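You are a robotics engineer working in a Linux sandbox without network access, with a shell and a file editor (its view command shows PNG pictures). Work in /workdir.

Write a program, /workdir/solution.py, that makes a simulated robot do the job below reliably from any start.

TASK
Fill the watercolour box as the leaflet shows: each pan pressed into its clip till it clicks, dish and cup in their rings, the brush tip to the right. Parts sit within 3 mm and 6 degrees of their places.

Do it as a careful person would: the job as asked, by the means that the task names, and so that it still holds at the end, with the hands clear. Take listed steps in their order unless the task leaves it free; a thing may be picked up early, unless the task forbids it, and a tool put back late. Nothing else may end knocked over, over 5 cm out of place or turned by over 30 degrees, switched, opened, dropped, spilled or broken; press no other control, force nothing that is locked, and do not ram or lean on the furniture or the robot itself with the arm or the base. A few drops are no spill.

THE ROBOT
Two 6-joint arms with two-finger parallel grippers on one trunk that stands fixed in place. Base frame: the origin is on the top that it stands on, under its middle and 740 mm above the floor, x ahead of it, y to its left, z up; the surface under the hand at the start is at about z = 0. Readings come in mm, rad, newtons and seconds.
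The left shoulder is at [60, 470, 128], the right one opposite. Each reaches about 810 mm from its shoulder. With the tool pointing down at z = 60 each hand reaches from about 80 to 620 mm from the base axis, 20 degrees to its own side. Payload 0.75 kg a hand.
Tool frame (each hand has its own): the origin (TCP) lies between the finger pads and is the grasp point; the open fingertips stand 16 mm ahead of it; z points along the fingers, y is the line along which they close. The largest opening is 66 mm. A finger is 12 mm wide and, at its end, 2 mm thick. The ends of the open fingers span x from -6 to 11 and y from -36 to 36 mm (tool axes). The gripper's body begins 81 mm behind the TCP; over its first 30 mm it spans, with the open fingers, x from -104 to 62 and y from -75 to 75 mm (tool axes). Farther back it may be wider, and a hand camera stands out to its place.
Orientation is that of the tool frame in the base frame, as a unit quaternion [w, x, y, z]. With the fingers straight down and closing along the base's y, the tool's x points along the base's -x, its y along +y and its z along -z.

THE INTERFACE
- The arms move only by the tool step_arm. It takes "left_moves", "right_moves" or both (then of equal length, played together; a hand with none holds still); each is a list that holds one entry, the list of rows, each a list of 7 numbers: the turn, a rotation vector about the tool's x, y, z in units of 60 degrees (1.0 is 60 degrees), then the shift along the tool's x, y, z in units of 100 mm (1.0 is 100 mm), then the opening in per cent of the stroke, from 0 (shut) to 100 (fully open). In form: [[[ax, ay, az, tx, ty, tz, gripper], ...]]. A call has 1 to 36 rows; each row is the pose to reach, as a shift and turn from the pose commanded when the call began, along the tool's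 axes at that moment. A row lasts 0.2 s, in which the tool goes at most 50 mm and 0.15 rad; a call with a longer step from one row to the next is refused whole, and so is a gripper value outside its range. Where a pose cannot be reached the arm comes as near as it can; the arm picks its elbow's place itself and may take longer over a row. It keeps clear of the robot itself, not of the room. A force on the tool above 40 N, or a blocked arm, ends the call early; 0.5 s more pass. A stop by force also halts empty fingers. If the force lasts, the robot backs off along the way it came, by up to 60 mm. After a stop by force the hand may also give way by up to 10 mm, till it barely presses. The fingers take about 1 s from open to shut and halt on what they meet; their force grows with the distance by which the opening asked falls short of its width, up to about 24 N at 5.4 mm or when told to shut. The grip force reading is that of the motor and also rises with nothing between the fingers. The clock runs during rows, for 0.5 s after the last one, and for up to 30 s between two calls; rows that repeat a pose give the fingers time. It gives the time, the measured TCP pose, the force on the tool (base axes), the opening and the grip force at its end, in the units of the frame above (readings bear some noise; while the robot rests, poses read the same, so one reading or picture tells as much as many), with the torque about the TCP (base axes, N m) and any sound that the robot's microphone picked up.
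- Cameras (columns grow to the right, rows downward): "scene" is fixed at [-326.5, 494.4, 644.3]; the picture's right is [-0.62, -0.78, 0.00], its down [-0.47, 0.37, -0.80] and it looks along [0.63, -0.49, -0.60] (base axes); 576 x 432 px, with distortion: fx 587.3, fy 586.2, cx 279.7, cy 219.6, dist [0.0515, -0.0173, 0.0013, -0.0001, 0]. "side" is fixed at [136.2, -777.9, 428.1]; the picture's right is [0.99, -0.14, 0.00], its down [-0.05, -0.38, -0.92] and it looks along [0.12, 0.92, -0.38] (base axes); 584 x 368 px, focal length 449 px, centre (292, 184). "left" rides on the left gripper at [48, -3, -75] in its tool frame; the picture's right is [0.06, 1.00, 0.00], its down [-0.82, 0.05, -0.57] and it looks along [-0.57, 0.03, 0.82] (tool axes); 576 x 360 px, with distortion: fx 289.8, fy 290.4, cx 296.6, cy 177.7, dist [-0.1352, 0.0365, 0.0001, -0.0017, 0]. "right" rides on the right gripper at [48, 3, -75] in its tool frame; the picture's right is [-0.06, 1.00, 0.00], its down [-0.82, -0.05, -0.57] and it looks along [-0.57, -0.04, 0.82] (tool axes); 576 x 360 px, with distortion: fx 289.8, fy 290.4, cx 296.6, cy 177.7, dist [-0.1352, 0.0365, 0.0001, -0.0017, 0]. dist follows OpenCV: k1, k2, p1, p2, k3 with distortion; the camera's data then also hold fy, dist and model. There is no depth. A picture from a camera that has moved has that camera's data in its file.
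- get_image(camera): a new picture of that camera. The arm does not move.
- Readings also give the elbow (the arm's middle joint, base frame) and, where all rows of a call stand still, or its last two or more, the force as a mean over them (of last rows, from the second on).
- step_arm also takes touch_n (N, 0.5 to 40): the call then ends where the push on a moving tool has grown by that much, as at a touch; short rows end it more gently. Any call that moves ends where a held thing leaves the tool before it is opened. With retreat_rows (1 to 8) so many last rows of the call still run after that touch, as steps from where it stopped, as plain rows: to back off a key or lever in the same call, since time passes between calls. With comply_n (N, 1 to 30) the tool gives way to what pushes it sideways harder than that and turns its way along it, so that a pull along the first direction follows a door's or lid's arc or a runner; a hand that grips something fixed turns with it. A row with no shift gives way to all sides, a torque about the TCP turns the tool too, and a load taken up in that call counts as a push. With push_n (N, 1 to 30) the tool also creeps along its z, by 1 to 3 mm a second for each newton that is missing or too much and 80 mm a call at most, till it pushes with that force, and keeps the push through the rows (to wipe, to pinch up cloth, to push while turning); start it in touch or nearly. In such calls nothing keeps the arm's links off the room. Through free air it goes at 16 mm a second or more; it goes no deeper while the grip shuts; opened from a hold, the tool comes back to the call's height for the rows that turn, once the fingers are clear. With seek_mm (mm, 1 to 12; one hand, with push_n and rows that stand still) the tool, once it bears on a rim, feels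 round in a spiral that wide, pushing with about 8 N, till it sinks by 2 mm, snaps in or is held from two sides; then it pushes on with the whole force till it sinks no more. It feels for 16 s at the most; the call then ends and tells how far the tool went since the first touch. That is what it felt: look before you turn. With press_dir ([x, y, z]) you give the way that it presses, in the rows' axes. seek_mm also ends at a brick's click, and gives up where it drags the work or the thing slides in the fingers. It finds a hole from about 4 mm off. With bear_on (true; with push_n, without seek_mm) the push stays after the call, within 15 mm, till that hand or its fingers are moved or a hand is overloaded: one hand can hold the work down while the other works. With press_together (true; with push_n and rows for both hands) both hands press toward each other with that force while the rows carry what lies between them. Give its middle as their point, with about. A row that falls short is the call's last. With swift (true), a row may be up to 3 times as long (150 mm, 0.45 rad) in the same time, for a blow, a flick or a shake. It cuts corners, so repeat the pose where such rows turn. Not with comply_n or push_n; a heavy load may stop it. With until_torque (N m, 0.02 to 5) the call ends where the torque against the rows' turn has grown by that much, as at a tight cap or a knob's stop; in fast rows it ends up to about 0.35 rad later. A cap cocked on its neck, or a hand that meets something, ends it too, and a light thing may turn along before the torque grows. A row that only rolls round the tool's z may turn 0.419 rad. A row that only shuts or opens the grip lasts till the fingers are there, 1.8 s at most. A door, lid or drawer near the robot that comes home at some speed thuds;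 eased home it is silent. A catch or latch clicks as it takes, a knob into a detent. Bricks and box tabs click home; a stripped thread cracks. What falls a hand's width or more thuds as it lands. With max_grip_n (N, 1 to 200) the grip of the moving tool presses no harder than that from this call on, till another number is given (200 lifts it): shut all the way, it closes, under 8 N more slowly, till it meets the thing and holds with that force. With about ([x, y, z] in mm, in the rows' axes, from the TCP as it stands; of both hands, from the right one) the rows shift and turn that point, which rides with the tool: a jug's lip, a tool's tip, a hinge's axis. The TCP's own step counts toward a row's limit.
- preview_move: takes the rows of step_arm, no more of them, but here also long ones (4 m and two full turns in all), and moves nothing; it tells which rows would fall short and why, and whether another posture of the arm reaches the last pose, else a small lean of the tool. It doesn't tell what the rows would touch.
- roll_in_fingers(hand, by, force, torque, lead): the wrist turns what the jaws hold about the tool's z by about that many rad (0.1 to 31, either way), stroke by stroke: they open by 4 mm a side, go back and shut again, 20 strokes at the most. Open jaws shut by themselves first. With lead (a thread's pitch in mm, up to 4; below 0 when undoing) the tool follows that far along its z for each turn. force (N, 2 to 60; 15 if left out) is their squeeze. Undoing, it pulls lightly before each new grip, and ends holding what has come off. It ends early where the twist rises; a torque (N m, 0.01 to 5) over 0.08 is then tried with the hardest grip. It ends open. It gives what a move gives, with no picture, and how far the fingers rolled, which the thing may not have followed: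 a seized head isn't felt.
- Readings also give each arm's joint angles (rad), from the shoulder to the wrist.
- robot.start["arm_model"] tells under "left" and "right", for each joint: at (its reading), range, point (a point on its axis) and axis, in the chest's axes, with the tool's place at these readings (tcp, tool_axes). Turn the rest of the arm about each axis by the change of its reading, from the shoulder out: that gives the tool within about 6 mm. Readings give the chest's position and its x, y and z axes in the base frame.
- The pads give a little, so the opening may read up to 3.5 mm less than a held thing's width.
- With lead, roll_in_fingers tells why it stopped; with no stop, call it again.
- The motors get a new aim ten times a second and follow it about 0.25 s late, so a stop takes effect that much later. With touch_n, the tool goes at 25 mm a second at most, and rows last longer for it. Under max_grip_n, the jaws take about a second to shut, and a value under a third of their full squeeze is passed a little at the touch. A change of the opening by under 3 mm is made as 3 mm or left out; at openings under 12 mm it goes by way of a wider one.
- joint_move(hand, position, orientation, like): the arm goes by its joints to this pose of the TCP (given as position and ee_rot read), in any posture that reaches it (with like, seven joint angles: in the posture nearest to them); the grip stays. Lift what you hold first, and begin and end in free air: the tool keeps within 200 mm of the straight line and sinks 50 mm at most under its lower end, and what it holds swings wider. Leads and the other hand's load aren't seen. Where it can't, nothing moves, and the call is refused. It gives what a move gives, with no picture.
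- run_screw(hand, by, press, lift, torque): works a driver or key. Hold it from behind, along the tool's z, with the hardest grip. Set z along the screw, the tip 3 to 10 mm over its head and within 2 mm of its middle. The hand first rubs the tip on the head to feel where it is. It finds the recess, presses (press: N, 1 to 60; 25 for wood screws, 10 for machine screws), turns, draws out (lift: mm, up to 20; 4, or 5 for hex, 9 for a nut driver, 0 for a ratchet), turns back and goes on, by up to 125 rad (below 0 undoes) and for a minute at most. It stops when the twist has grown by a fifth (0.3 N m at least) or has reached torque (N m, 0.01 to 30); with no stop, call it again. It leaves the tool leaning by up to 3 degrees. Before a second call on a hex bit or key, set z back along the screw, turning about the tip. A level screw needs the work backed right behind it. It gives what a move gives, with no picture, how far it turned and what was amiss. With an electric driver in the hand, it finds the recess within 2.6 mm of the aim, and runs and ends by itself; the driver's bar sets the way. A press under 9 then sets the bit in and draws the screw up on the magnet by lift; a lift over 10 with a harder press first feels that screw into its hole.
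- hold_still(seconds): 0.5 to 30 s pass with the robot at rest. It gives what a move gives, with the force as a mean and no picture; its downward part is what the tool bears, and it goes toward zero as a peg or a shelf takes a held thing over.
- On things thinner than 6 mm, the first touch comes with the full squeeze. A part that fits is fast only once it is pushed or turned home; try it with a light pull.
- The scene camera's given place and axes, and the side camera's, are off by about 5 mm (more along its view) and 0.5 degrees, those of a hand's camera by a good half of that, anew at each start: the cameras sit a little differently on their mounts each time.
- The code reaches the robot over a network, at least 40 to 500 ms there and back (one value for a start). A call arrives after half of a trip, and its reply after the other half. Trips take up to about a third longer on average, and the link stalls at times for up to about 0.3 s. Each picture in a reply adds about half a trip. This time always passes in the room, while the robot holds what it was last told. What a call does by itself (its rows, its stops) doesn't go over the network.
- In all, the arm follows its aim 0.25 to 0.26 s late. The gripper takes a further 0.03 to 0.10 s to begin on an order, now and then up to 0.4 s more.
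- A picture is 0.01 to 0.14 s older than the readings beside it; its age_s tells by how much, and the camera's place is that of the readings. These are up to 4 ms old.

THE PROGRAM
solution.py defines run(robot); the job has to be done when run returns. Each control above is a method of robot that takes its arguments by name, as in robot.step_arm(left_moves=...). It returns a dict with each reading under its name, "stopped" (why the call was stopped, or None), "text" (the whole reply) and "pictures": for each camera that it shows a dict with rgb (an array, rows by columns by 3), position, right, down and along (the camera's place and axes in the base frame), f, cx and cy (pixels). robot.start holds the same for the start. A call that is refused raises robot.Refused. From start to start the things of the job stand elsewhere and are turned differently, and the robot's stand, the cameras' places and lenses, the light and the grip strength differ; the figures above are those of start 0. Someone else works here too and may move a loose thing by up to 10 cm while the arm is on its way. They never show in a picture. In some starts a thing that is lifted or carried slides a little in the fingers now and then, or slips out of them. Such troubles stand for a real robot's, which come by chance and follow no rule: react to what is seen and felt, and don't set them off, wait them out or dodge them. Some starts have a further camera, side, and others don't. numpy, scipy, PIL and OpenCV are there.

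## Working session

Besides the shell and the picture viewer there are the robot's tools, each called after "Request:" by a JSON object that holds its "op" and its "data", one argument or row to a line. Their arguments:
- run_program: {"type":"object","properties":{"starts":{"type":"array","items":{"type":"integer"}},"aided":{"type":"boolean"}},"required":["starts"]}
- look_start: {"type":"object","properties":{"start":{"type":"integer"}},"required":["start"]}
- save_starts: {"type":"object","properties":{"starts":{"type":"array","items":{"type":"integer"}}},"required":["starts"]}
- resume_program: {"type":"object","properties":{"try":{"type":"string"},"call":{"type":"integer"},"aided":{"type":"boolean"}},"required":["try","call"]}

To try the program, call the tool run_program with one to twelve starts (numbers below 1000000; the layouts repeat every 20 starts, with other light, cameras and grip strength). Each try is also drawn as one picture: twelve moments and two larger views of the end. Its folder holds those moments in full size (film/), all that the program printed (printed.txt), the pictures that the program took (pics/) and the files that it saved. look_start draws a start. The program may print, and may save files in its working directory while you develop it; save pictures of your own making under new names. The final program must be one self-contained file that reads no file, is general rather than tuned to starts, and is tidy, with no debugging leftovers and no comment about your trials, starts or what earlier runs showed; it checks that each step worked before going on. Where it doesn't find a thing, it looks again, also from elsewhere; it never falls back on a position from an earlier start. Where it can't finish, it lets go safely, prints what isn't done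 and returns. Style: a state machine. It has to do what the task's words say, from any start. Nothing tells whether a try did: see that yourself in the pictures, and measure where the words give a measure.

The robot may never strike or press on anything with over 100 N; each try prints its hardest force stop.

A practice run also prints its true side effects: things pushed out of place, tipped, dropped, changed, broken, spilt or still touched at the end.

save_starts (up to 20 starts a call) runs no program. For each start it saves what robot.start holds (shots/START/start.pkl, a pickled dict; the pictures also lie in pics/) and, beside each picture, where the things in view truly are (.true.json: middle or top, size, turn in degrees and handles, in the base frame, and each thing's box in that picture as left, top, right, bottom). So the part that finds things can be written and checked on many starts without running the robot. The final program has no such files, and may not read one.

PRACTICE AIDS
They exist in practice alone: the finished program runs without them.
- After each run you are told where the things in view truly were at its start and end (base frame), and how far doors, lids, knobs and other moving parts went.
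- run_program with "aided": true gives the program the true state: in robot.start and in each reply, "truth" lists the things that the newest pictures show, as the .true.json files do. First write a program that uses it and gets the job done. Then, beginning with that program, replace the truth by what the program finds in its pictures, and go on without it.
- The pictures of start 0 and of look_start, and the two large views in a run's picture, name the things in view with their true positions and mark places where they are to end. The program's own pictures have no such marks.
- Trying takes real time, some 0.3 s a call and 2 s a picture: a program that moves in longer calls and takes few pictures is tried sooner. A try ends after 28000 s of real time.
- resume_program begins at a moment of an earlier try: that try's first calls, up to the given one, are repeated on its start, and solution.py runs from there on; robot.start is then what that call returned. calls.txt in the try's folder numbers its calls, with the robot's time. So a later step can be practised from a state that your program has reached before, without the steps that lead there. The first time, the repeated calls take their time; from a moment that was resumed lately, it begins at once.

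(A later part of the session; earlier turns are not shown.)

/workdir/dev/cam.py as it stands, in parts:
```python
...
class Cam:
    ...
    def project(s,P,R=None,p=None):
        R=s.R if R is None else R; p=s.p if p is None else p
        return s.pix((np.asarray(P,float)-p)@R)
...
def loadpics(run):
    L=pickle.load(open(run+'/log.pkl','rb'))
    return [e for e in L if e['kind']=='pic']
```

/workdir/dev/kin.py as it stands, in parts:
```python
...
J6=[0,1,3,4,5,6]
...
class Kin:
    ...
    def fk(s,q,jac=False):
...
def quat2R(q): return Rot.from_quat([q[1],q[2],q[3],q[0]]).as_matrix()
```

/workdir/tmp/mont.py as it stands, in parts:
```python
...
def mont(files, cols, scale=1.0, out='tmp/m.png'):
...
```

View /workdir/tmp/a.png

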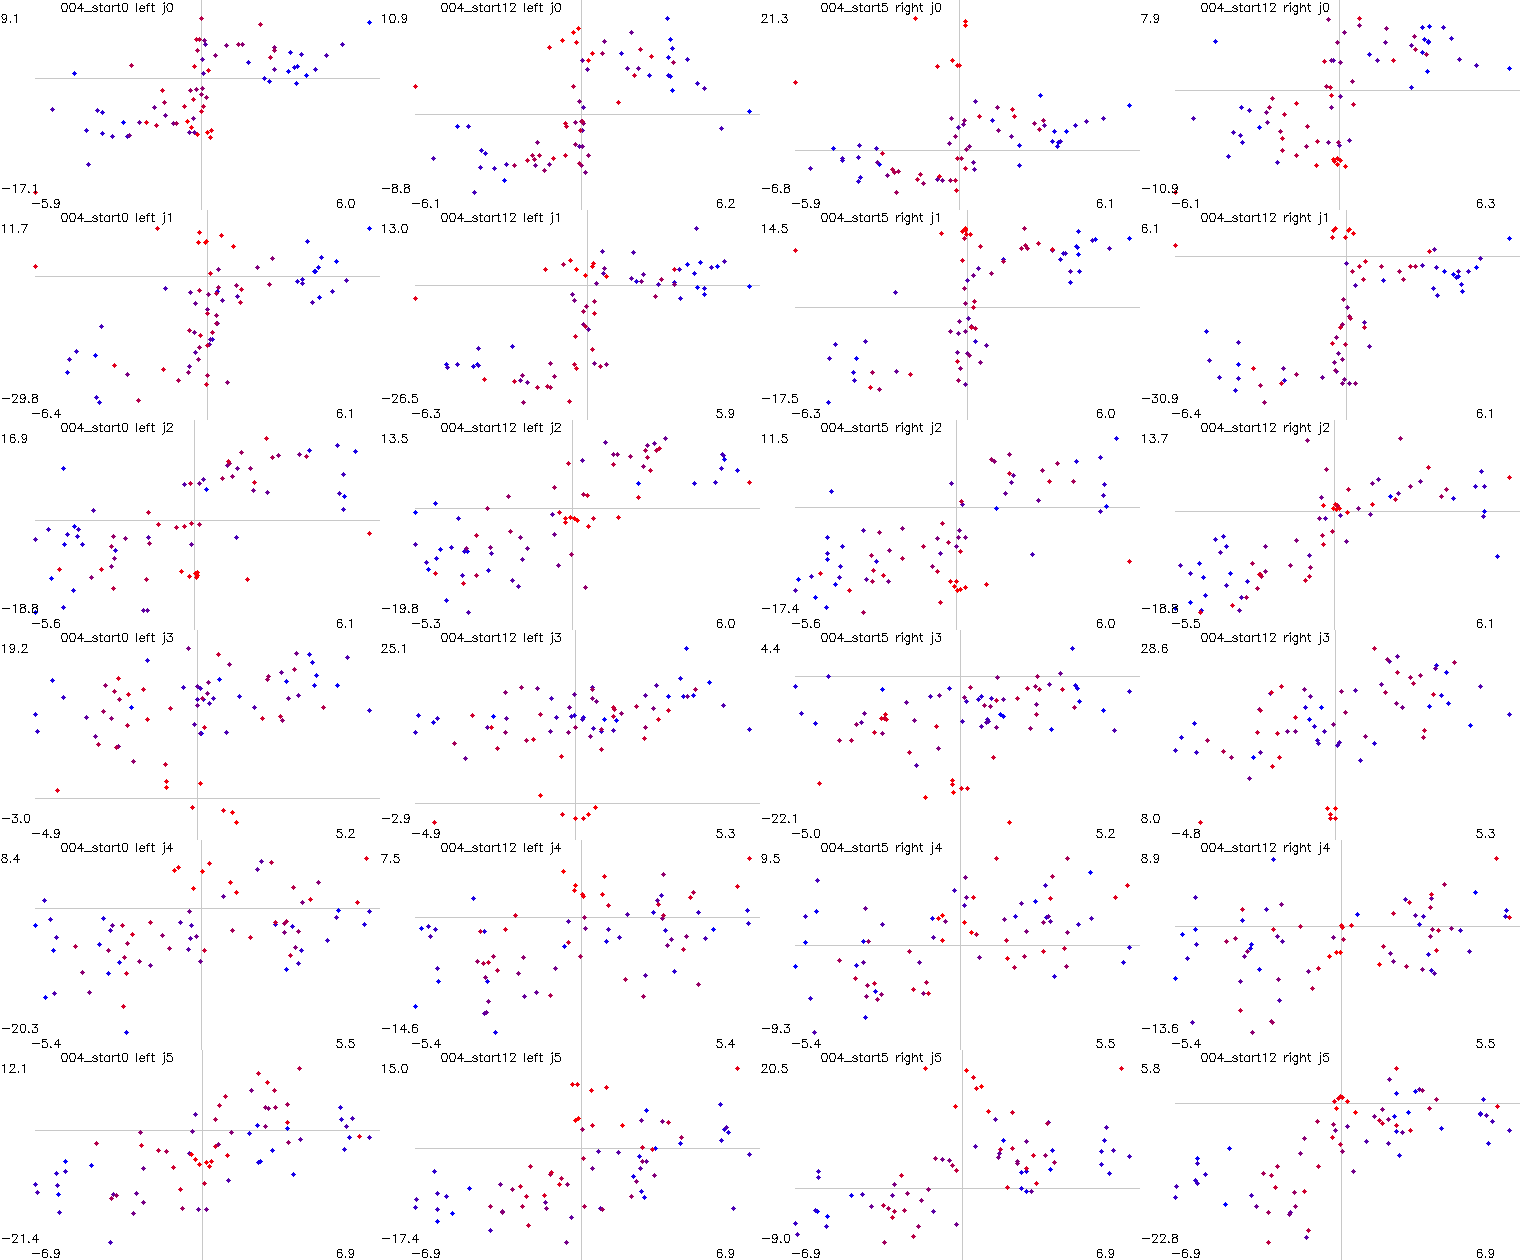

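```bash
cd /workdir; cat > tmp/t4.py <<'E'
import sys; sys.path[:0]=['dev','tmp']
from cam import *; from mont import mont
E=loadpics('runs/004_start5')
g=lambda e:e['reply']['pictures'][e['cam']]['rgb'][...,::-1]
mont([g(E[i]) for i in (0,3,5,8,14,19, 84,86,87,88,89,90)],3,1,'tmp/a.png')
for s in (0,5,12,4):
    E=loadpics(f'runs/004_start{s}')
    d=[]
    for e in E:
        p=e['reply']['pictures'][e['cam']]; st=e['state']; a=e['cam']
        from kin import quat2R
        R=quat2R(st[a+'_ee_rot']); c=Cam(p)
        d.append(np.r_[R.T@(c.p-st[a+'_position']),np.degrees(Rot.from_matrix(R.T@c.R).as_rotvec())])
    d=np.array(d); print(s,d[:42].mean(0).round(2),d[:42].std(0).round(2),'|',d[42:84].mean(0).round(2),d[42:84].std(0).round(2), p['f'],p['cx'],p['cy'],p['dist'],p['rgb'].shape)
import pickle
for s in range(20):
    d=pickle.load(open(f'shots/{s}/start.pkl','rb'))
    print(s,[(c,p['rgb'].shape[:2],p['f'],p['cx'],p['cy'],round(p.get('dist',[0])[0],2),int(np.median(p['rgb']))) for c,p in d['pictures'].items() if c!='side'])
E
python3 tmp/t4.py
```

```text
0 [ 47.95  -3.14 -75.29 -28.09 -26.39  83.6 ] [0.29 0.36 0.21 0.07 0.04 0.05] | [ 47.22   2.69 -74.99 -26.9  -28.56  90.16] [0.25 0.28 0.17 0.06 0.06 0.05] 289.8 296.6 177.7 [-1.352e-01  3.650e-02  1.000e-04 -1.700e-03  0.000e+00] (360, 576, 3)
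5 [ 48.14  -2.6  -75.35 -28.05 -26.39  83.64] [0.38 0.26 0.19 0.07 0.07 0.04] | [ 47.46   2.31 -74.86 -26.93 -28.58  90.21] [0.38 0.29 0.18 0.05 0.06 0.06] 289.8 296.6 177.7 [-1.352e-01  3.650e-02  1.000e-04 -1.700e-03  0.000e+00] (360, 576, 3)
12 [ 48.08  -2.46 -75.36 -28.12 -26.46  83.65] [0.36 0.32 0.19 0.06 0.06 0.06] | [ 47.61   2.21 -74.9  -26.8  -28.56  90.21] [0.38 0.31 0.29 0.08 0.11 0.08] 289.8 296.6 177.7 [-1.352e-01  3.650e-02  1.000e-04 -1.700e-03  0.000e+00] (360, 576, 3)
4 [ 47.08  -3.29 -75.17 -28.06 -26.47  83.63] [0.42 0.34 0.21 0.07 0.08 0.05] | [ 47.62   3.46 -74.93 -26.86 -28.53  90.26] [0.32 0.3  0.23 0.07 0.06 0.05] 289.8 296.6 177.7 [-1.352e-01  3.650e-02  1.000e-04 -1.700e-03  0.000e+00] (360, 576, 3)
0 [('scene', (432, 576), 587.3, 279.7, 219.6, np.float64(0.05), 112), ('right', (360, 576), 289.8, 296.6, 177.7, np.float64(-0.14), 83), ('left', (360, 576), 289.8, 296.6, 177.7, np.float64(-0.14), 110)]
1 [('scene', (432, 576), 587.3, 279.7, 219.6, np.float64(0.05), 102), ('right', (360, 576), 289.8, 296.6, 177.7, np.float64(-0.14), 102), ('left', (360, 576), 289.8, 296.6, 177.7, np.float64(-0.14), 119)]
2 [('scene', (432, 576), 515.4, 279.7, 219.6, np.float64(0.05), 134), ('right', (360, 576), 289.8, 296.6, 177.7, np.float64(-0.14), 89), ('left', (360, 576), 289.8, 296.6, 177.7, np.float64(-0.14), 128)]
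3 [('scene', (432, 576), 587.3, 279.7, 219.6, np.float64(0.05), 150), ('right', (360, 576), 289.8, 296.6, 177.7, np.float64(-0.14), 115), ('left', (360, 576), 289.8, 296.6, 177.7, np.float64(-0.14), 119)]
4 [('scene', (432, 576), 587.3, 279.7, 219.6, np.float64(0.05), 91), ('right', (360, 576), 289.8, 296.6, 177.7, np.float64(-0.14), 98), ('left', (360, 576), 289.8, 296.6, 177.7, np.float64(-0.14), 86)]
5 [('scene', (432, 576), 463.1, 279.7, 219.6, np.float64(0.05), 142), ('right', (360, 576), 289.8, 296.6, 177.7, np.float64(-0.14), 108), ('left', (360, 576), 289.8, 296.6, 177.7, np.float64(-0.14), 208)]
6 [('scene', (432, 576), 587.3, 279.7, 219.6, np.float64(0.05), 117), ('right', (360, 576), 289.8, 296.6, 177.7, np.float64(-0.14), 74), ('left', (360, 576), 289.8, 296.6, 177.7, np.float64(-0.14), 82)]
7 [('scene', (432, 576), 578.8, 279.7, 219.6, np.float64(0.05), 131), ('right', (360, 576), 289.8, 296.6, 177.7, np.float64(-0.14), 119), ('left', (360, 576), 289.8, 296.6, 177.7, np.float64(-0.14), 103)]
8 [('scene', (432, 576), 524.2, 279.7, 219.6, np.float64(0.05), 128), ('right', (360, 576), 289.8, 296.6, 177.7, np.float64(-0.14), 106), ('left', (360, 576), 289.8, 296.6, 177.7, np.float64(-0.14), 119)]
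9 [('scene', (432, 576), 506.7, 279.7, 219.6, np.float64(0.05), 105), ('right', (360, 576), 289.8, 296.6, 177.7, np.float64(-0.14), 105), ('left', (360, 576), 289.8, 296.6, 177.7, np.float64(-0.14), 115)]
10 [('scene', (432, 576), 587.3, 279.7, 219.6, np.float64(0.05), 106), ('right', (360, 576), 289.8, 296.6, 177.7, np.float64(-0.14), 90), ('left', (360, 576), 289.8, 296.6, 177.7, np.float64(-0.14), 85)]
11 [('scene', (432, 576), 512.1, 279.7, 219.6, np.float64(0.05), 131), ('right', (360, 576), 289.8, 296.6, 177.7, np.float64(-0.14), 100), ('left', (360, 576), 289.8, 296.6, 177.7, np.float64(-0.14), 108)]
12 [('scene', (432, 576), 503.8, 279.7, 219.6, np.float64(0.05), 122), ('right', (360, 576), 289.8, 296.6, 177.7, np.float64(-0.14), 117), ('left', (360, 576), 289.8, 296.6, 177.7, np.float64(-0.14), 104)]
13 [('scene', (432, 576), 438.3, 279.7, 219.6, np.float64(0.05), 111), ('right', (360, 576), 289.8, 296.6, 177.7, np.float64(-0.14), 75), ('left', (360, 576), 289.8, 296.6, 177.7, np.float64(-0.14), 122)]
14 [('scene', (432, 576), 587.3, 279.7, 219.6, np.float64(0.05), 106), ('right', (360, 576), 289.8, 296.6, 177.7, np.float64(-0.14), 96), ('left', (360, 576), 289.8, 296.6, 177.7, np.float64(-0.14), 106)]
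15 [('scene', (432, 576), 587.3, 279.7, 219.6, np.float64(0.05), 134), ('right', (360, 576), 289.8, 296.6, 177.7, np.float64(-0.14), 109), ('left', (360, 576), 289.8, 296.6, 177.7, np.float64(-0.14), 109)]
16 [('scene', (432, 576), 587.3, 279.7, 219.6, np.float64(0.05), 87), ('right', (360, 576), 289.8, 296.6, 177.7, np.float64(-0.14), 89), ('left', (360, 576), 289.8, 296.6, 177.7, np.float64(-0.14), 96)]
17 [('scene', (432, 576), 482.1, 279.7, 219.6, np.float64(0.05), 120), ('right', (360, 576), 289.8, 296.6, 177.7, np.float64(-0.14), 108), ('left', (360, 576), 289.8, 296.6, 177.7, np.float64(-0.14), 86)]
18 [('scene', (432, 576), 580.2, 279.7, 219.6, np.float64(0.05), 96), ('right', (360, 576), 289.8, 296.6, 177.7, np.float64(-0.14), 111), ('left', (360, 576), 289.8, 296.6, 177.7, np.float64(-0.14), 118)]
19 [('scene', (432, 576), 587.3, 279.7, 219.6, np.float64(0.05), 114), ('right', (360, 576), 289.8, 296.6, 177.7, np.float64(-0.14), 117), ('left', (360, 576), 289.8, 296.6, 177.7, np.float64(-0.14), 123)]
```

View /workdir/tmp/a.png

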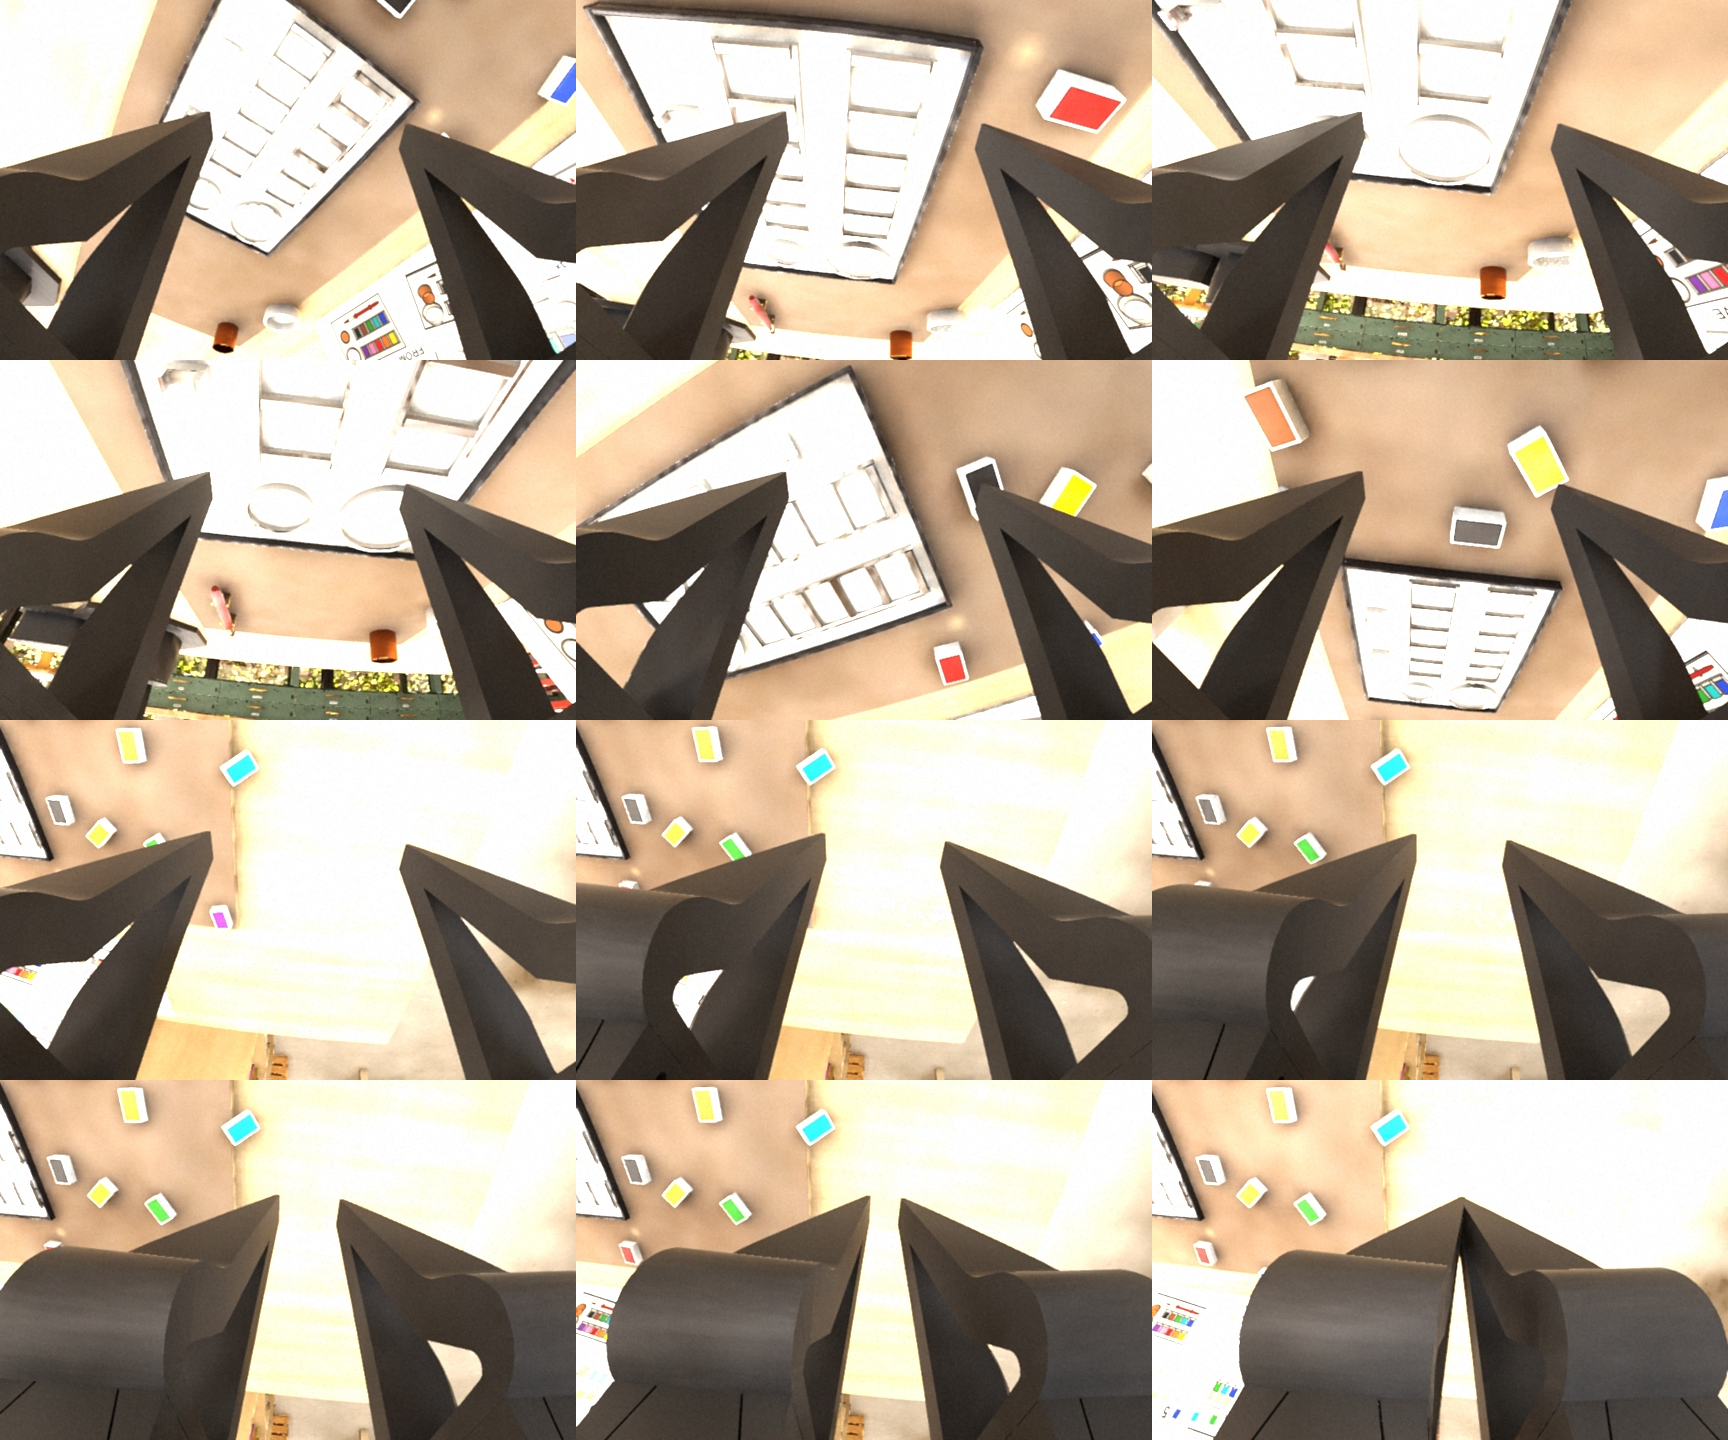

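```bash
cd /workdir; cat > dev/boxfit.py <<'E'
import sys; sys.path[:0]=['dev','tmp']
from cam import *; from mont import mont
from scipy.optimize import least_squares
from scipy.ndimage import map_coordinates, gaussian_filter
G0=dict(zf=14.5,zr=18.,wall=2.5,ra=16.,rb=18.,zrail=18.,dh=2.3,zdiv=18.,y0=82.,pitch=26.,x1=44.,x2=-12.,dx=42.,dy=-72.,dri=25.5,dro=27.5,cx=-18.,cy=-72.,cri=17.5,cro=19.5,zring=19.,bias=0.)
def model(G):
    P=[];N=[];ZB=[];K=[]
    def seg(a,b,n,zt,zb,k,m):
        for t in np.linspace(0,1,m):
            P.append([*(np.array(a)*(1-t)+np.array(b)*t),zt]);N.append([*n,0]);ZB.append(zb);K.append(k)
    for w,sg,zb,k in((0,1,12,0),(G['wall'],-1,G['zf'],1)):
        hx,hy=78-w,108-w
        for s in(1,-1):
            seg((s*hx,-100),(s*hx,100),(s*sg,0),G['zr'],zb,k,60)
            seg((-70,s*hy),(70,s*hy),(0,s*sg),G['zr'],zb,k,44)
    for x in(G['x1'],G['x2']):
        for s in(1,-1):
            seg((x+s*G['rb'],-34),(x+s*G['rb'],94),(s,0),G['zrail'],G['zf'],2,40)
            for i in range(5):
                y=G['y0']-G['pitch']*i
                seg((x+s*G['ra'],y-6),(x+s*G['ra'],y+6),(-s,0),G['zrail'],G['zf'],3,5)
            for i in range(6):
                y=G['y0']+G['pitch']*(.5-i)+s*G['dh']
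                seg((x-11,y),(x+11,y),(0,s),G['zdiv'],G['zf'],4,8)
    for cx,cy,ri,ro in((G['dx'],G['dy'],G['dri'],G['dro']),(G['cx'],G['cy'],G['cri'],G['cro'])):
        for a in np.linspace(0,2*np.pi,40,endpoint=False):
            n=np.array([np.cos(a),np.sin(a)])
            for r,sg,k in((ri,-1,5),(ro,1,6)):
                P.append([*(np.array([cx,cy])+r*n),G['zring']]);N.append([*(sg*n),0]);ZB.append(G['zf']);K.append(k)
    return np.array(P),np.array(N,float),np.array(ZB,float),np.array(K)
def fingermask(c):
    m=np.zeros((c.h,c.w),np.uint8)
    cv2.fillPoly(m,[np.array([[-5,152],[60,152],[222,100],[228,150],[175,365],[-5,365]]),np.array([[375,100],[400,100],[520,150],[580,150],[580,365],[440,365],[375,150]])],1)
    return m
def active(c,M):
    P,N,ZB,K=M; P=P.copy()
    vis=((c.p-P)*N).sum(1)>0
    P[vis&(K<2),2]=ZB[vis&(K<2)]
    return P,vis
def match(c,g,M,rng,mask,usevis=False):
    P,vis=active(c,M); N=M[1]; K=M[3]; T=np.c_[-N[:,1],N[:,0],N[:,2]]
    C=(P-c.p)@c.R
    u=c.project(P); t=c.project(P+T*.5)-u; t/=np.linalg.norm(t,axis=1)[:,None]+1e-9; n=np.c_[-t[:,1],t[:,0]]
    n*=np.sign(((c.project(P+N*.5)-u)*n).sum(1))[:,None]
    ok=(u[:,0]>3)&(u[:,0]<572)&(u[:,1]>3)&(u[:,1]<356)&(C[:,2]>20)&(np.hypot(C[:,0],C[:,1])<1.6*C[:,2])
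    ui=np.clip(u,0,[575,359]).astype(int); ok&=mask[ui[:,1],ui[:,0]]==0
    if not usevis: ok&=(~vis)|(K==1)
    s=np.arange(-rng,rng+.1,.25); X=u[:,None]+s[None,:,None]*n[:,None]
    v=map_coordinates(g,[X[...,1],X[...,0]],order=3,mode='nearest',prefilter=False); d=np.gradient(v,axis=1)*4
    j=d.argmax(1); ok&=(d.max(1)>5)&(j>0)&(j<len(s)-1)
    j=np.clip(j,1,len(s)-2); i=np.arange(len(j)); a,b,cc=d[i,j-1],d[i,j],d[i,j+1]
    off=s[j]+.25*np.clip(.5*(a-cc)/(a-2*b+cc-1e-9),-1,1)
    return ok,u+off[:,None]*n,n,d.max(1),vis
def fitpose(c,g,M,mask,rngs=(20,12,6,3,2,2)):
    R0,p0=c.R.copy(),c.p.copy(); x=np.zeros(6)
    for rng in rngs:
        ok,q,n,st,vis=match(c,g,M,rng,mask)
        if rng>6: ok&=(M[3]==1)&(st>15)
        P,_=active(c,M)
        def res(x): return np.r_[((c.project(P[ok],Rot.from_rotvec(x[:3]).as_matrix()@R0,p0+x[3:])-q[ok])*n[ok]).sum(1),x[:3]/.03*(3 if rng>6 else .3),x[3:]/5*(3 if rng>6 else .3)]
        x=least_squares(res,x,loss='cauchy',f_scale=max(.4,rng/6),x_scale=[.005]*3+[1]*3).x
        c.R=Rot.from_rotvec(x[:3]).as_matrix()@R0; c.p=p0+x[3:]
    return x,np.mean(abs(res(x))<.7),ok.sum()
def coarse(c,g,M,mask):
    P,vis=active(c,M); N=M[1]; T=np.c_[-N[:,1],N[:,0],N[:,2]]; C=(P-c.p)@c.R
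    u=c.project(P); t=c.project(P+T*.5)-u; t/=np.linalg.norm(t,axis=1)[:,None]+1e-9; n=np.c_[-t[:,1],t[:,0]]
    n*=np.sign(((c.project(P+N*.5)-u)*n).sum(1))[:,None]
    ok=((~vis)|(M[3]==1))&(C[:,2]>20)&(np.hypot(C[:,0],C[:,1])<1.6*C[:,2])
    gs=gaussian_filter(g,1.5); gy,gx=np.gradient(gs); gx[mask>0]=0; gy[mask>0]=0
    best=(-1,)
    P,n=P[ok],n[ok]
    for a in np.radians(np.arange(-6,6.1,.5)):
      for b in np.radians(np.arange(-6,6.1,.5)):
       for cc in np.radians([-3,-1.5,0,1.5,3]):
        R=c.R@Rot.from_rotvec([a,b,cc]).as_matrix(); ui=np.round(c.project(P,R)).astype(int)
        k=(ui[:,0]>=0)&(ui[:,0]<576)&(ui[:,1]>=0)&(ui[:,1]<360)
        sc=np.clip(gx[ui[k,1],ui[k,0]]*n[k,0]+gy[ui[k,1],ui[k,0]]*n[k,1],-15,15).sum()
        if sc>best[0]: best=(sc,R)
    c.R=best[1]
if __name__=='__main__':
    V=[]; M=model(G0)
    for run in('004_start0','004_start12','004_start4','004_start5'):
        E=loadpics('runs/'+run)
        for i,e in enumerate(E[:84]):
            c=Cam(e['reply']['pictures'][e['cam']]); 
            b={'004_start0':[295,10,0],'004_start12':[245,10,0],'004_start4':[195,10,0],'004_start5':[295,-40,0]}[run]
            c.p=c.p-b; c.R0,c.p0=c.R.copy(),c.p.copy(); c.e=e; c.run=run; c.i=i; c.b=np.array(b)
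            c.g=c.rgb.astype(float).mean(2); c.mask=fingermask(c)
            coarse(c,c.g,M,c.mask)
            x,fr,n=fitpose(c,c.g,M,c.mask,(6,4,3,2,2)); c.fr=fr; c.n=n
            V.append(c)
        print(run,[(round(c.fr,2),c.n) for c in V[-84::4]],flush=True)
    pickle.dump(V,open('tmp/V.pkl','wb'))
E
time python3 dev/boxfit.py | sed 's/np.float64//g; s/np.int64//g'
```

```text
Still running in the background as job /tmp/bash_jobs.1000/23d696d4fd63 (pid 1378).
```

```bash
cd /workdir; kill -- -$(cat /tmp/bash_jobs.1000/23d696d4fd63/pid); python3 - <<'E'
s=open('dev/boxfit.py').read()
a=s.index('    for a in np.radians(np.arange(-6'); b=s.index("    c.R=best[1]")
s=s[:a]+'''    P,n=P[::2],n[::2]
    A=np.radians(np.stack(np.meshgrid(np.arange(-6,6.1,.5),np.arange(-6,6.1,.5)),-1).reshape(-1,2))
    for cc in np.radians([-3,-1.5,0,1.5,3]):
        R=c.R@Rot.from_rotvec([0,0,cc]).as_matrix(); u=c.project(P,R)
        Ja=(c.project(P,R@Rot.from_rotvec([.01,0,0]).as_matrix())-u)/.01; Jb=(c.project(P,R@Rot.from_rotvec([0,.01,0]).as_matrix())-u)/.01
        ui=np.round(u+A[:,0,None,None]*Ja+A[:,1,None,None]*Jb).astype(int)
        k=(ui[...,0]>=0)&(ui[...,0]<576)&(ui[...,1]>=0)&(ui[...,1]<360); ix=np.where(k,ui[...,1]*576+ui[...,0],0)
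        sc=(np.clip(gx.ravel()[ix]*n[:,0]+gy.ravel()[ix]*n[:,1],-15,15)*k).sum(1); j=sc.argmax()
        if sc[j]>best[0]: best=(sc[j],R@Rot.from_rotvec([*A[j],0]).as_matrix())
'''+s[b:]
s=s.replace("x_scale=[.005]*3+[1]*3)","x_scale=[.005]*3+[1]*3,max_nfev=8)")
open('dev/boxfit.py','w').write(s)
E
export OMP_NUM_THREADS=1 OPENBLAS_NUM_THREADS=1; time python3 dev/boxfit.py | sed 's/np.float64//g; s/np.int64//g; s/[()]//g'
```

```text
004_start0 [0.81, 446, 0.81, 297, 0.77, 234, 0.72, 263, 0.94, 229, 0.81, 426, 0.81, 348, 0.8, 336, 0.81, 335, 0.8, 339, 0.82, 314, 0.71, 437, 0.7, 439, 0.7, 382, 0.77, 314, 0.9, 557, 0.69, 477, 0.71, 471, 0.7, 409, 0.68, 450, 0.72, 441]
004_start12 [0.84, 430, 0.7, 317, 0.72, 219, 0.71, 259, 0.81, 311, 0.7, 418, 0.63, 339, 0.67, 386, 0.73, 326, 0.71, 327, 0.71, 367, 0.7, 216, 0.63, 206, 0.68, 394, 0.64, 295, 0.9, 350, 0.68, 254, 0.75, 279, 0.64, 225, 0.73, 395, 0.67, 228]
004_start4 [0.86, 361, 0.73, 266, 0.76, 219, 0.7, 245, 0.88, 300, 0.7, 390, 0.76, 308, 0.74, 311, 0.81, 272, 0.74, 289, 0.77, 273, 0.83, 423, 0.78, 437, 0.9, 392, 0.87, 372, 0.91, 558, 0.87, 461, 0.88, 474, 0.87, 475, 0.84, 440, 0.87, 458]
004_start5 [0.74, 319, 0.77, 248, 0.66, 176, 0.8, 246, 0.72, 272, 0.79, 267, 0.69, 312, 0.73, 288, 0.76, 295, 0.78, 284, 0.68, 312, 0.77, 431, 0.75, 443, 0.77, 301, 0.84, 400, 0.9, 562, 0.73, 409, 0.76, 393, 0.73, 402, 0.77, 425, 0.74, 410]
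real	2m5.358s
user	1m52.783s
sys	0m9.039s
```

```bash
cd /workdir; cat > tmp/t5.py <<'E'
import sys; sys.path[:0]=['dev','tmp']
from boxfit import *
V=pickle.load(open('tmp/V.pkl','rb'))
U=[c for c in V if (c.i%42<22 or c.i%4==0) and not (c.run=='004_start5' and c.i<42) and c.n>150]
G=dict(G0); keys=list(G)
for it in range(10):
    M=model(G); Ms=[model({**G,k:G[k]+.01}) for k in keys]
    H=np.eye(len(keys))*1e-2; gvec=np.zeros(len(keys)); allr=[]; store=[]
    for c in U:
        ok,q,n,st,vis=match(c,c.g,M,2.5 if it<5 else 1.5,c.mask)
        P,_=active(c,M); P=P[ok]; n=n[ok]; u=c.project(P); r=((u-q[ok])*n).sum(1)+G['bias']
        w=1/(1+(r/.5)**2)*np.minimum(st[ok],20)/20
        Jp=np.array([((c.project(P,Rot.from_rotvec(d[:3]).as_matrix()@c.R,c.p+d[3:])-u)*n).sum(1)/1e-4 for d in np.eye(6)*1e-4]).T
        Jg=np.array([((c.project(active(c,m)[0][ok])-u)*n).sum(1)/.01 for m in Ms]).T; Jg[:,-1]=1
        A=np.linalg.inv(Jp.T@(Jp*w[:,None])+np.eye(6)*1e-3); B=Jp.T@(Jg*w[:,None]); bp=Jp.T@(w*r)
        H+=Jg.T@(Jg*w[:,None])-B.T@A@B; gvec+=Jg.T@(w*r)-B.T@A@bp; store.append((A,B,bp)); allr.append(np.c_[r,M[3][ok],vis[ok]])
    d=-np.linalg.solve(H,gvec)
    for k,x in zip(keys,d): G[k]+=x
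    for c,(A,B,bp) in zip(U,store):
        x=-A@(bp+B@d); c.R=Rot.from_rotvec(x[:3]).as_matrix()@c.R; c.p=c.p+x[3:]
    allr=np.concatenate(allr)
    if it%3==0: print(it,np.median(abs(allr[:,0])).round(3),{k:round(float(v),2) for k,v in G.items()})
for k in range(7):
    for v in(0,1):
        r=allr[(allr[:,1]==k)&(allr[:,2]==v),0]
        if len(r): print(k,v,len(r),np.median(r).round(2),np.median(abs(r)).round(2))
pickle.dump((G,V),open('tmp/V2.pkl','wb'))
E
export OMP_NUM_THREADS=1 OPENBLAS_NUM_THREADS=1; time python3 tmp/t5.py
```

```text
0 0.318 {'zf': 14.37, 'zr': 18.45, 'wall': 2.72, 'ra': 15.88, 'rb': 18.27, 'zrail': 18.16, 'dh': 2.55, 'zdiv': 17.93, 'y0': 81.97, 'pitch': 26.01, 'x1': 44.05, 'x2': -11.94, 'dx': 42.13, 'dy': -72.39, 'dri': 25.58, 'dro': 27.53, 'cx': -17.95, 'cy': -72.39, 'cri': 17.64, 'cro': 19.55, 'zring': 18.92, 'bias': -0.18}
3 0.194 {'zf': 14.27, 'zr': 18.87, 'wall': 2.95, 'ra': 15.78, 'rb': 18.57, 'zrail': 18.22, 'dh': 2.76, 'zdiv': 17.98, 'y0': 81.97, 'pitch': 26.04, 'x1': 44.08, 'x2': -11.98, 'dx': 42.19, 'dy': -72.72, 'dri': 25.81, 'dro': 27.66, 'cx': -17.97, 'cy': -72.74, 'cri': 17.84, 'cro': 19.67, 'zring': 19.05, 'bias': -0.39}
6 0.165 {'zf': 14.28, 'zr': 18.88, 'wall': 2.96, 'ra': 15.71, 'rb': 18.59, 'zrail': 18.22, 'dh': 2.81, 'zdiv': 17.95, 'y0': 81.99, 'pitch': 26.05, 'x1': 44.07, 'x2': -12.0, 'dx': 42.19, 'dy': -72.76, 'dri': 25.87, 'dro': 27.67, 'cx': -17.98, 'cy': -72.8, 'cri': 17.86, 'cro': 19.68, 'zring': 19.11, 'bias': -0.37}
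9 0.162 {'zf': 14.29, 'zr': 18.89, 'wall': 2.96, 'ra': 15.63, 'rb': 18.59, 'zrail': 18.24, 'dh': 2.85, 'zdiv': 17.93, 'y0': 82.01, 'pitch': 26.06, 'x1': 44.07, 'x2': -12.0, 'dx': 42.18, 'dy': -72.77, 'dri': 25.88, 'dro': 27.67, 'cx': -17.99, 'cy': -72.82, 'cri': 17.86, 'cro': 19.68, 'zring': 19.13, 'bias': -0.37}
0 0 15478 -0.0 0.18
1 0 2964 0.01 0.12
1 1 16401 -0.0 0.15
2 0 11322 -0.01 0.13
3 0 2900 -0.08 0.41
4 0 9702 -0.01 0.16
5 0 3129 -0.03 0.25
6 0 4344 -0.0 0.16
real	0m51.416s
user	0m42.708s
sys	0m3.924s
```

```bash
cd /workdir; cat > tmp/t6.py <<'E'
import sys; sys.path[:0]=['dev','tmp']
from boxfit import *; from kin import *
import boxfit
G,V=pickle.load(open('tmp/V2.pkl','rb')); M=model(G)
def refine(c):
    for it in range(5):
        ok,q,n,st,vis=match(c,c.g,M,2.5 if it<2 else 1.5,c.mask)
        P,_=active(c,M); P=P[ok]; n=n[ok]; u=c.project(P); r=((u-q[ok])*n).sum(1)+G['bias']
        w=1/(1+(r/.4)**2)*np.minimum(st[ok],20)/20
        Jp=np.array([((c.project(P,Rot.from_rotvec(d[:3]).as_matrix()@c.R,c.p+d[3:])-u)*n).sum(1)/1e-4 for d in np.eye(6)*1e-4]).T
        x=-np.linalg.solve(Jp.T@(Jp*w[:,None])+np.eye(6)*1e-3,Jp.T@(w*r))
        c.R=Rot.from_rotvec(x[:3]).as_matrix()@c.R; c.p=c.p+x[3:]
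    c.q=np.median(abs(r))
out=[]
for c in V:
    refine(c)
    a=c.e['cam']; st=c.e['state']
    out.append(dict(run=c.run,i=c.i,arm=a,R0=c.R0,p0=c.p0+c.b,R=c.R,p=c.p+c.b,q=np.array(st[a+'_joint angles'])[J6],fit=c.q,F=st[a+'_force'],T=st[a+'_ft_torque']))
pickle.dump(out,open('tmp/poses.pkl','wb'))
E
export OMP_NUM_THREADS=1 OPENBLAS_NUM_THREADS=1; python3 tmp/t6.py; cat > tmp/t7.py <<'E'
import sys; sys.path[:0]=['dev','tmp']
from kin import *; import pickle
np.set_printoptions(suppress=True,linewidth=200)
O=pickle.load(open('tmp/poses.pkl','rb'))
for o in O:
    if o['run']=='004_start0' and o['arm']=='left':
        tip=np.array([0,-12,100.])
        print(o['i'],round(o['fit'],2),o['q'].round(2),'drot',np.degrees(Rot.from_matrix(o['R']@o['R0'].T).as_rotvec()).round(2),'dtip',(o['p']+o['R']@tip-o['p0']-o['R0']@tip).round(2))
E
python3 tmp/t7.py
```

```text
0 0.21 [ 1.02  0.31  1.42 -0.01  1.42 -0.03] drot [-2.57  2.3  -0.19] dtip [ 1.37  0.35 -5.49]
1 0.24 [ 0.99  0.4   1.42  0.09  1.19 -0.61] drot [-2.61  2.25  0.16] dtip [ 3.2  -3.15 -3.51]
2 0.33 [ 1.02  0.3   1.7   0.09  1.01 -0.59] drot [-1.62  2.23  0.37] dtip [ 4.74 -2.39 -1.21]
3 0.19 [ 0.89  0.38  1.6   0.11  1.03 -0.74] drot [-2.6   1.8   0.72] dtip [ 4.17 -3.47 -3.17]
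4 0.17 [ 0.93  0.48  1.45  0.17  1.02 -0.72] drot [-2.53  1.79  0.6 ] dtip [ 4.95 -3.48 -2.25]
5 0.2 [ 0.98  0.58  1.31  0.22  0.99 -0.69] drot [-2.31  1.86  0.58] dtip [ 5.84 -3.48 -1.59]
6 0.21 [ 1.    0.31  1.74  0.1   0.96 -0.63] drot [-2.27  1.94  0.94] dtip [ 3.84 -3.05 -3.58]
7 0.24 [ 1.04  0.37  1.64  0.15  0.93 -0.61] drot [-2.24  1.96  0.76] dtip [ 4.7  -3.35 -2.9 ]
8 0.21 [ 1.07  0.48  1.49  0.19  0.89 -0.6 ] drot [-2.05  1.95  0.71] dtip [ 5.75 -3.71 -2.16]
9 0.21 [ 1.09  0.39  1.58 -0.01  1.19  0.04] drot [-2.12  2.52  0.54] dtip [ 2.07  0.58 -5.23]
10 0.2 [ 1.09  0.39  1.55 -0.02  1.21  0.57] drot [-2.11  2.59  0.52] dtip [ 1.13  2.87 -5.47]
11 0.2 [ 1.04  0.44  1.48 -0.01  1.24  1.03] drot [-2.    2.8   0.52] dtip [-1.14  4.48 -4.53]
12 0.11 [ 0.99  0.49  1.39 -0.01  1.27  1.51] drot [-1.79  2.72  0.61] dtip [-3.12  4.4  -4.82]
13 0.18 [0.91 0.49 1.27 0.26 1.62 0.89] drot [-3.08  2.3   0.15] dtip [-1.84  2.33 -2.97]
14 0.21 [0.99 0.4  1.49 0.07 1.43 0.46] drot [-2.7   2.46  0.42] dtip [-0.1   1.97 -5.25]
15 0.18 [ 1.05  0.2   1.77 -0.01  1.19 -1.03] drot [-2.21  2.55  0.63] dtip [-0.92 -4.8  -5.54]
16 0.13 [ 1.03  0.36  1.52 -0.02  1.27 -1.58] drot [-2.17  2.6   0.27] dtip [-2.66  2.49 -5.09]
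17 0.21 [ 0.97  0.41  1.43 -0.01  1.31 -2.17] drot [-1.85  0.79  0.06] dtip [-5.64 -7.08 -0.27]
18 0.21 [ 0.93  0.16  1.71 -0.01  1.28 -0.65] drot [-2.73  2.19  0.31] dtip [ 0.71 -3.59 -5.91]
19 0.26 [ 0.85  0.09  1.95 -0.01  1.12 -0.72] drot [-1.83  1.61  1.31] dtip [-1.03 -7.07 -2.46]
20 0.22 [ 1.08  0.08  1.96 -0.01  1.12  0.03] drot [-2.13  2.25  0.88] dtip [ 0.83 -0.56 -6.36]
21 0.21 [ 0.78  0.35  1.56 -0.01  1.24 -1.31] drot [-2.93  1.97  0.47] dtip [ 0.76 -5.59 -5.45]
22 0.18 [ 0.91  0.43  1.5   0.14  1.06 -0.72] drot [-2.62  1.91  0.6 ] dtip [ 4.32 -3.58 -3.03]
23 0.19 [ 0.93  0.43  1.49  0.1   1.07 -0.63] drot [-2.57  1.94  0.51] dtip [ 4.02 -3.02 -3.31]
24 0.21 [ 0.93  0.43  1.49  0.13  1.08 -0.69] drot [-2.69  2.01  0.51] dtip [ 4.13 -3.57 -3.15]
25 0.22 [ 0.91  0.43  1.51  0.11  1.04 -0.72] drot [-2.62  1.87  0.59] dtip [ 4.44 -3.35 -2.99]
26 0.22 [ 0.9   0.43  1.52  0.13  1.04 -0.73] drot [-2.65  1.86  0.66] dtip [ 4.5  -3.54 -2.8 ]
27 0.18 [ 0.88  0.4   1.59  0.16  0.98 -0.77] drot [-2.61  1.69  0.82] dtip [ 4.89 -3.6  -2.51]
28 0.21 [ 0.88  0.41  1.54  0.15  1.04 -0.76] drot [-2.68  1.85  0.67] dtip [ 4.4  -3.7  -3.02]
29 0.2 [ 0.91  0.43  1.47  0.15  1.14 -0.73] drot [-2.8   1.98  0.48] dtip [ 3.64 -3.94 -2.95]
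30 0.18 [ 0.91  0.43  1.51  0.15  1.06 -0.73] drot [-2.65  1.92  0.61] dtip [ 4.45 -3.64 -3.11]
31 0.18 [ 0.91  0.43  1.49  0.12  1.09 -0.66] drot [-2.7   2.01  0.53] dtip [ 4.32 -3.23 -3.59]
32 0.18 [ 0.91  0.43  1.5   0.14  1.06 -0.71] drot [-2.66  1.88  0.59] dtip [ 4.37 -3.6  -2.64]
33 0.18 [ 0.94  0.45  1.47  0.1   1.08 -0.63] drot [-2.62  1.94  0.5 ] dtip [ 4.17 -2.98 -3.18]
34 0.19 [ 0.93  0.45  1.5   0.13  1.04 -0.7 ] drot [-2.59  1.91  0.59] dtip [ 4.6  -3.51 -2.94]
35 0.19 [ 0.91  0.42  1.57  0.18  0.98 -0.81] drot [-2.53  1.76  0.84] dtip [ 4.72 -3.93 -2.38]
36 0.19 [ 0.92  0.42  1.54  0.13  1.03 -0.7 ] drot [-2.54  1.87  0.71] dtip [ 4.45 -3.38 -2.94]
37 0.19 [ 0.94  0.42  1.54  0.14  1.   -0.71] drot [-2.49  1.9   0.7 ] dtip [ 4.79 -3.46 -2.7 ]
38 0.19 [ 0.93  0.43  1.53  0.14  1.04 -0.71] drot [-2.53  1.91  0.7 ] dtip [ 4.16 -3.72 -2.85]
39 0.18 [ 0.93  0.43  1.52  0.14  1.05 -0.7 ] drot [-2.57  1.94  0.69] dtip [ 4.12 -3.59 -2.96]
40 0.17 [ 0.92  0.43  1.55  0.14  1.01 -0.72] drot [-2.54  1.86  0.73] dtip [ 4.66 -3.72 -2.94]
41 0.19 [ 0.92  0.43  1.52  0.11  1.05 -0.67] drot [-2.6   1.95  0.61] dtip [ 4.4  -3.21 -3.21]
```

```bash
cd /workdir; cat > tmp/t8.py <<'E'
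import sys; sys.path[:0]=['dev','tmp']
from kin import *; import pickle
np.set_printoptions(suppress=True,linewidth=220)
O=pickle.load(open('tmp/poses.pkl','rb'))
def skew(v): return np.array([[0,-v[2],v[1]],[v[2],0,-v[0]],[-v[1],v[0],0]])
def feats(K,o,mode):
    p,R,J,P=K.fk(o['q'],True); q=o['q']
    tip=o['p0']+o['R0']@[0,-12,100.]
    A=J[3:].T; Jt=np.r_[np.cross(A,tip-P).T,A.T]
    cols=[np.r_[np.c_[R*2,-skew(tip-o['p0'])@R*.006],np.c_[np.zeros((3,3)),R*.006]]]
    cols.append(Jt*.02)
    if 'g' in mode:
        tq=np.array([np.cross(A[j],(P[4]*.4+p*.6-P[j]))[2] for j in range(6)])/500
        cols.append(Jt*tq*.02)
    if 's' in mode: cols+= [Jt*np.sin(q)*.02,Jt*np.cos(q)*.02]
    if '2' in mode: cols+= [Jt*np.sin(2*q)*.01,Jt*np.cos(2*q)*.01]
    if 'b' in mode: cols.append(np.r_[np.c_[np.eye(3)*3,-skew(tip-P[0])*.01],np.c_[np.zeros((3,3)),np.eye(3)*.01]])
    if 'l' in mode:
        for j in range(1,6):
            a=A[j]; b=np.cross(A[j-1],a); b/=np.linalg.norm(b)+1e-9
            if j==2: b=P[2]-P[1]; b/=np.linalg.norm(b)
            c=np.cross(a,b)
            for v in(b,c): cols.append(np.r_[np.cross(v,tip-P[j]),v][:,None]*.01); cols.append(np.r_[v,0,0,0][:,None]*2)
    y=np.r_[o['p']+o['R']@[0,-12,100.]-tip,Rot.from_matrix(o['R']@o['R0'].T).as_rotvec()]
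    return np.concatenate(cols,1),y
W=np.array([4,4,4,600,600,600.])
for run in('004_start0','004_start12','004_start4','004_start5'):
  st=pickle.load(open(f'runs/{run}/log.pkl','rb'))[0]['reply']
  for arm in('left','right'):
    K=Kin(st,arm); D=[o for o in O if o['run']==run and o['arm']==arm and o['fit']<.3]
    line=''
    for mode in('','g','gb','gs','gs2','gl','gbl','gsl'):
        F=[feats(K,o,mode) for o in D]; X=np.array([f[0] for f in F])*W[:,None]; Y=np.array([f[1] for f in F])*W
        w=np.ones(len(D))
        for it in range(6):
            Xw=(X*w[:,None,None]).reshape(-1,X.shape[2]); x=np.linalg.solve(Xw.T@Xw+np.eye(X.shape[2]),Xw.T@(Y*w[:,None]).ravel())
            r=(X@x-Y); w=1/np.sqrt(1+(r**2).sum(1)/30)
        r=r/W; k=np.array([o['i']%42<22 for o in D])
        line+=f" {mode}:{np.median(np.linalg.norm(r[k,:3],axis=1)):.2f}/{np.degrees(np.median(np.linalg.norm(r[k,3:],axis=1))):.2f}"
        if mode=='g': xg=x
    print(run,arm,len(D),line); print('    ',(xg*np.r_[2,2,2,.35,.35,.35,[1.15]*12]).round(1))
E
python3 tmp/t8.py
```

```text
004_start0 left 41  :0.44/0.17 g:0.38/0.15 gb:0.37/0.12 gs:0.41/0.13 gs2:0.39/0.12 gl:0.33/0.14 gbl:0.28/0.13 gsl:0.33/0.11
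     [-1.5  4.8  6.5 -0.1 -0.3  0.  -1.2 -0.7  0.6  3.6 -0.6 -2.   0.  -0.2 -0.2 -0.4 -1.3  0. ]
004_start0 right 42  :0.56/0.08 g:0.54/0.09 gb:0.36/0.06 gs:0.44/0.09 gs2:0.43/0.08 gl:0.40/0.08 gbl:0.30/0.06 gsl:0.37/0.08
     [ 0.5  1.1  3.2  0.2  0.   0.   0.2  0.7  0.1 -1.4  0.8  0.8  0.   0.2  0.9  0.2 -0.9 -0. ]
004_start12 left 40  :0.74/0.30 g:0.73/0.28 gb:0.54/0.27 gs:0.67/0.26 gs2:0.70/0.26 gl:0.77/0.26 gbl:0.67/0.25 gsl:0.69/0.24
     [ 2.  -1.   0.8 -0.1 -0.2  0.2  0.6  0.6 -0.7 -0.9 -0.1 -1.5  0.   0.5 -0.7 -1.4 -0.3 -0. ]
004_start12 right 35  :1.67/0.20 g:1.57/0.17 gb:0.36/0.12 gs:1.74/0.17 gs2:1.64/0.19 gl:1.24/0.13 gbl:0.35/0.10 gsl:1.00/0.13
     [-3.7  2.7  4.3  0.2 -0.3 -0.4  1.5 -0.9  1.1 -0.6 -3.4 -2.9  0.  -0.4 -0.  -4.1  1.4  0. ]
004_start4 left 40  :3.06/0.81 g:2.83/0.82 gb:2.46/0.90 gs:2.69/0.89 gs2:2.77/0.88 gl:3.87/0.88 gbl:2.46/0.75 gsl:3.00/0.85
     [ 0.8  2.1 -3.2 -0.3  0.6 -0.2  1.9  0.8 -0.2 -5.4  1.3  2.   0.  -0.2  2.4 -0.  -1.5 -0. ]
004_start4 right 42  :0.40/0.13 g:0.37/0.11 gb:0.36/0.09 gs:0.32/0.11 gs2:0.32/0.11 gl:0.34/0.11 gbl:0.34/0.10 gsl:0.32/0.10
     [-0.9 -0.8  3.2  0.3 -0.2 -0.4 -0.6 -0.3  0.1  1.7 -0.1 -4.6  0.  -0.1 -0.1 -1.5 -0.7 -0. ]
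004_start5 left 30  :3.33/1.00 g:3.17/0.99 gb:2.36/0.96 gs:3.09/0.92 gs2:2.90/0.90 gl:3.10/0.92 gbl:2.26/0.96 gsl:2.99/0.89
     [-6.4 -2.1  3.1 -0.   1.3  0.  -0.7 -2.   0.8  3.3 -0.9  0.5  0.  -0.8 -0.8 -1.8  0.2 -0. ]
004_start5 right 42  :0.81/0.14 g:0.61/0.10 gb:0.25/0.09 gs:0.53/0.11 gs2:0.52/0.13 gl:0.60/0.09 gbl:0.28/0.07 gsl:0.56/0.08
     [-1.4  1.5  3.9  0.5  0.1  0.2  0.4 -0.6  0.7  0.3 -1.5  2.6  0.  -0.3  0.1 -3.9  1.7 -0. ]
```

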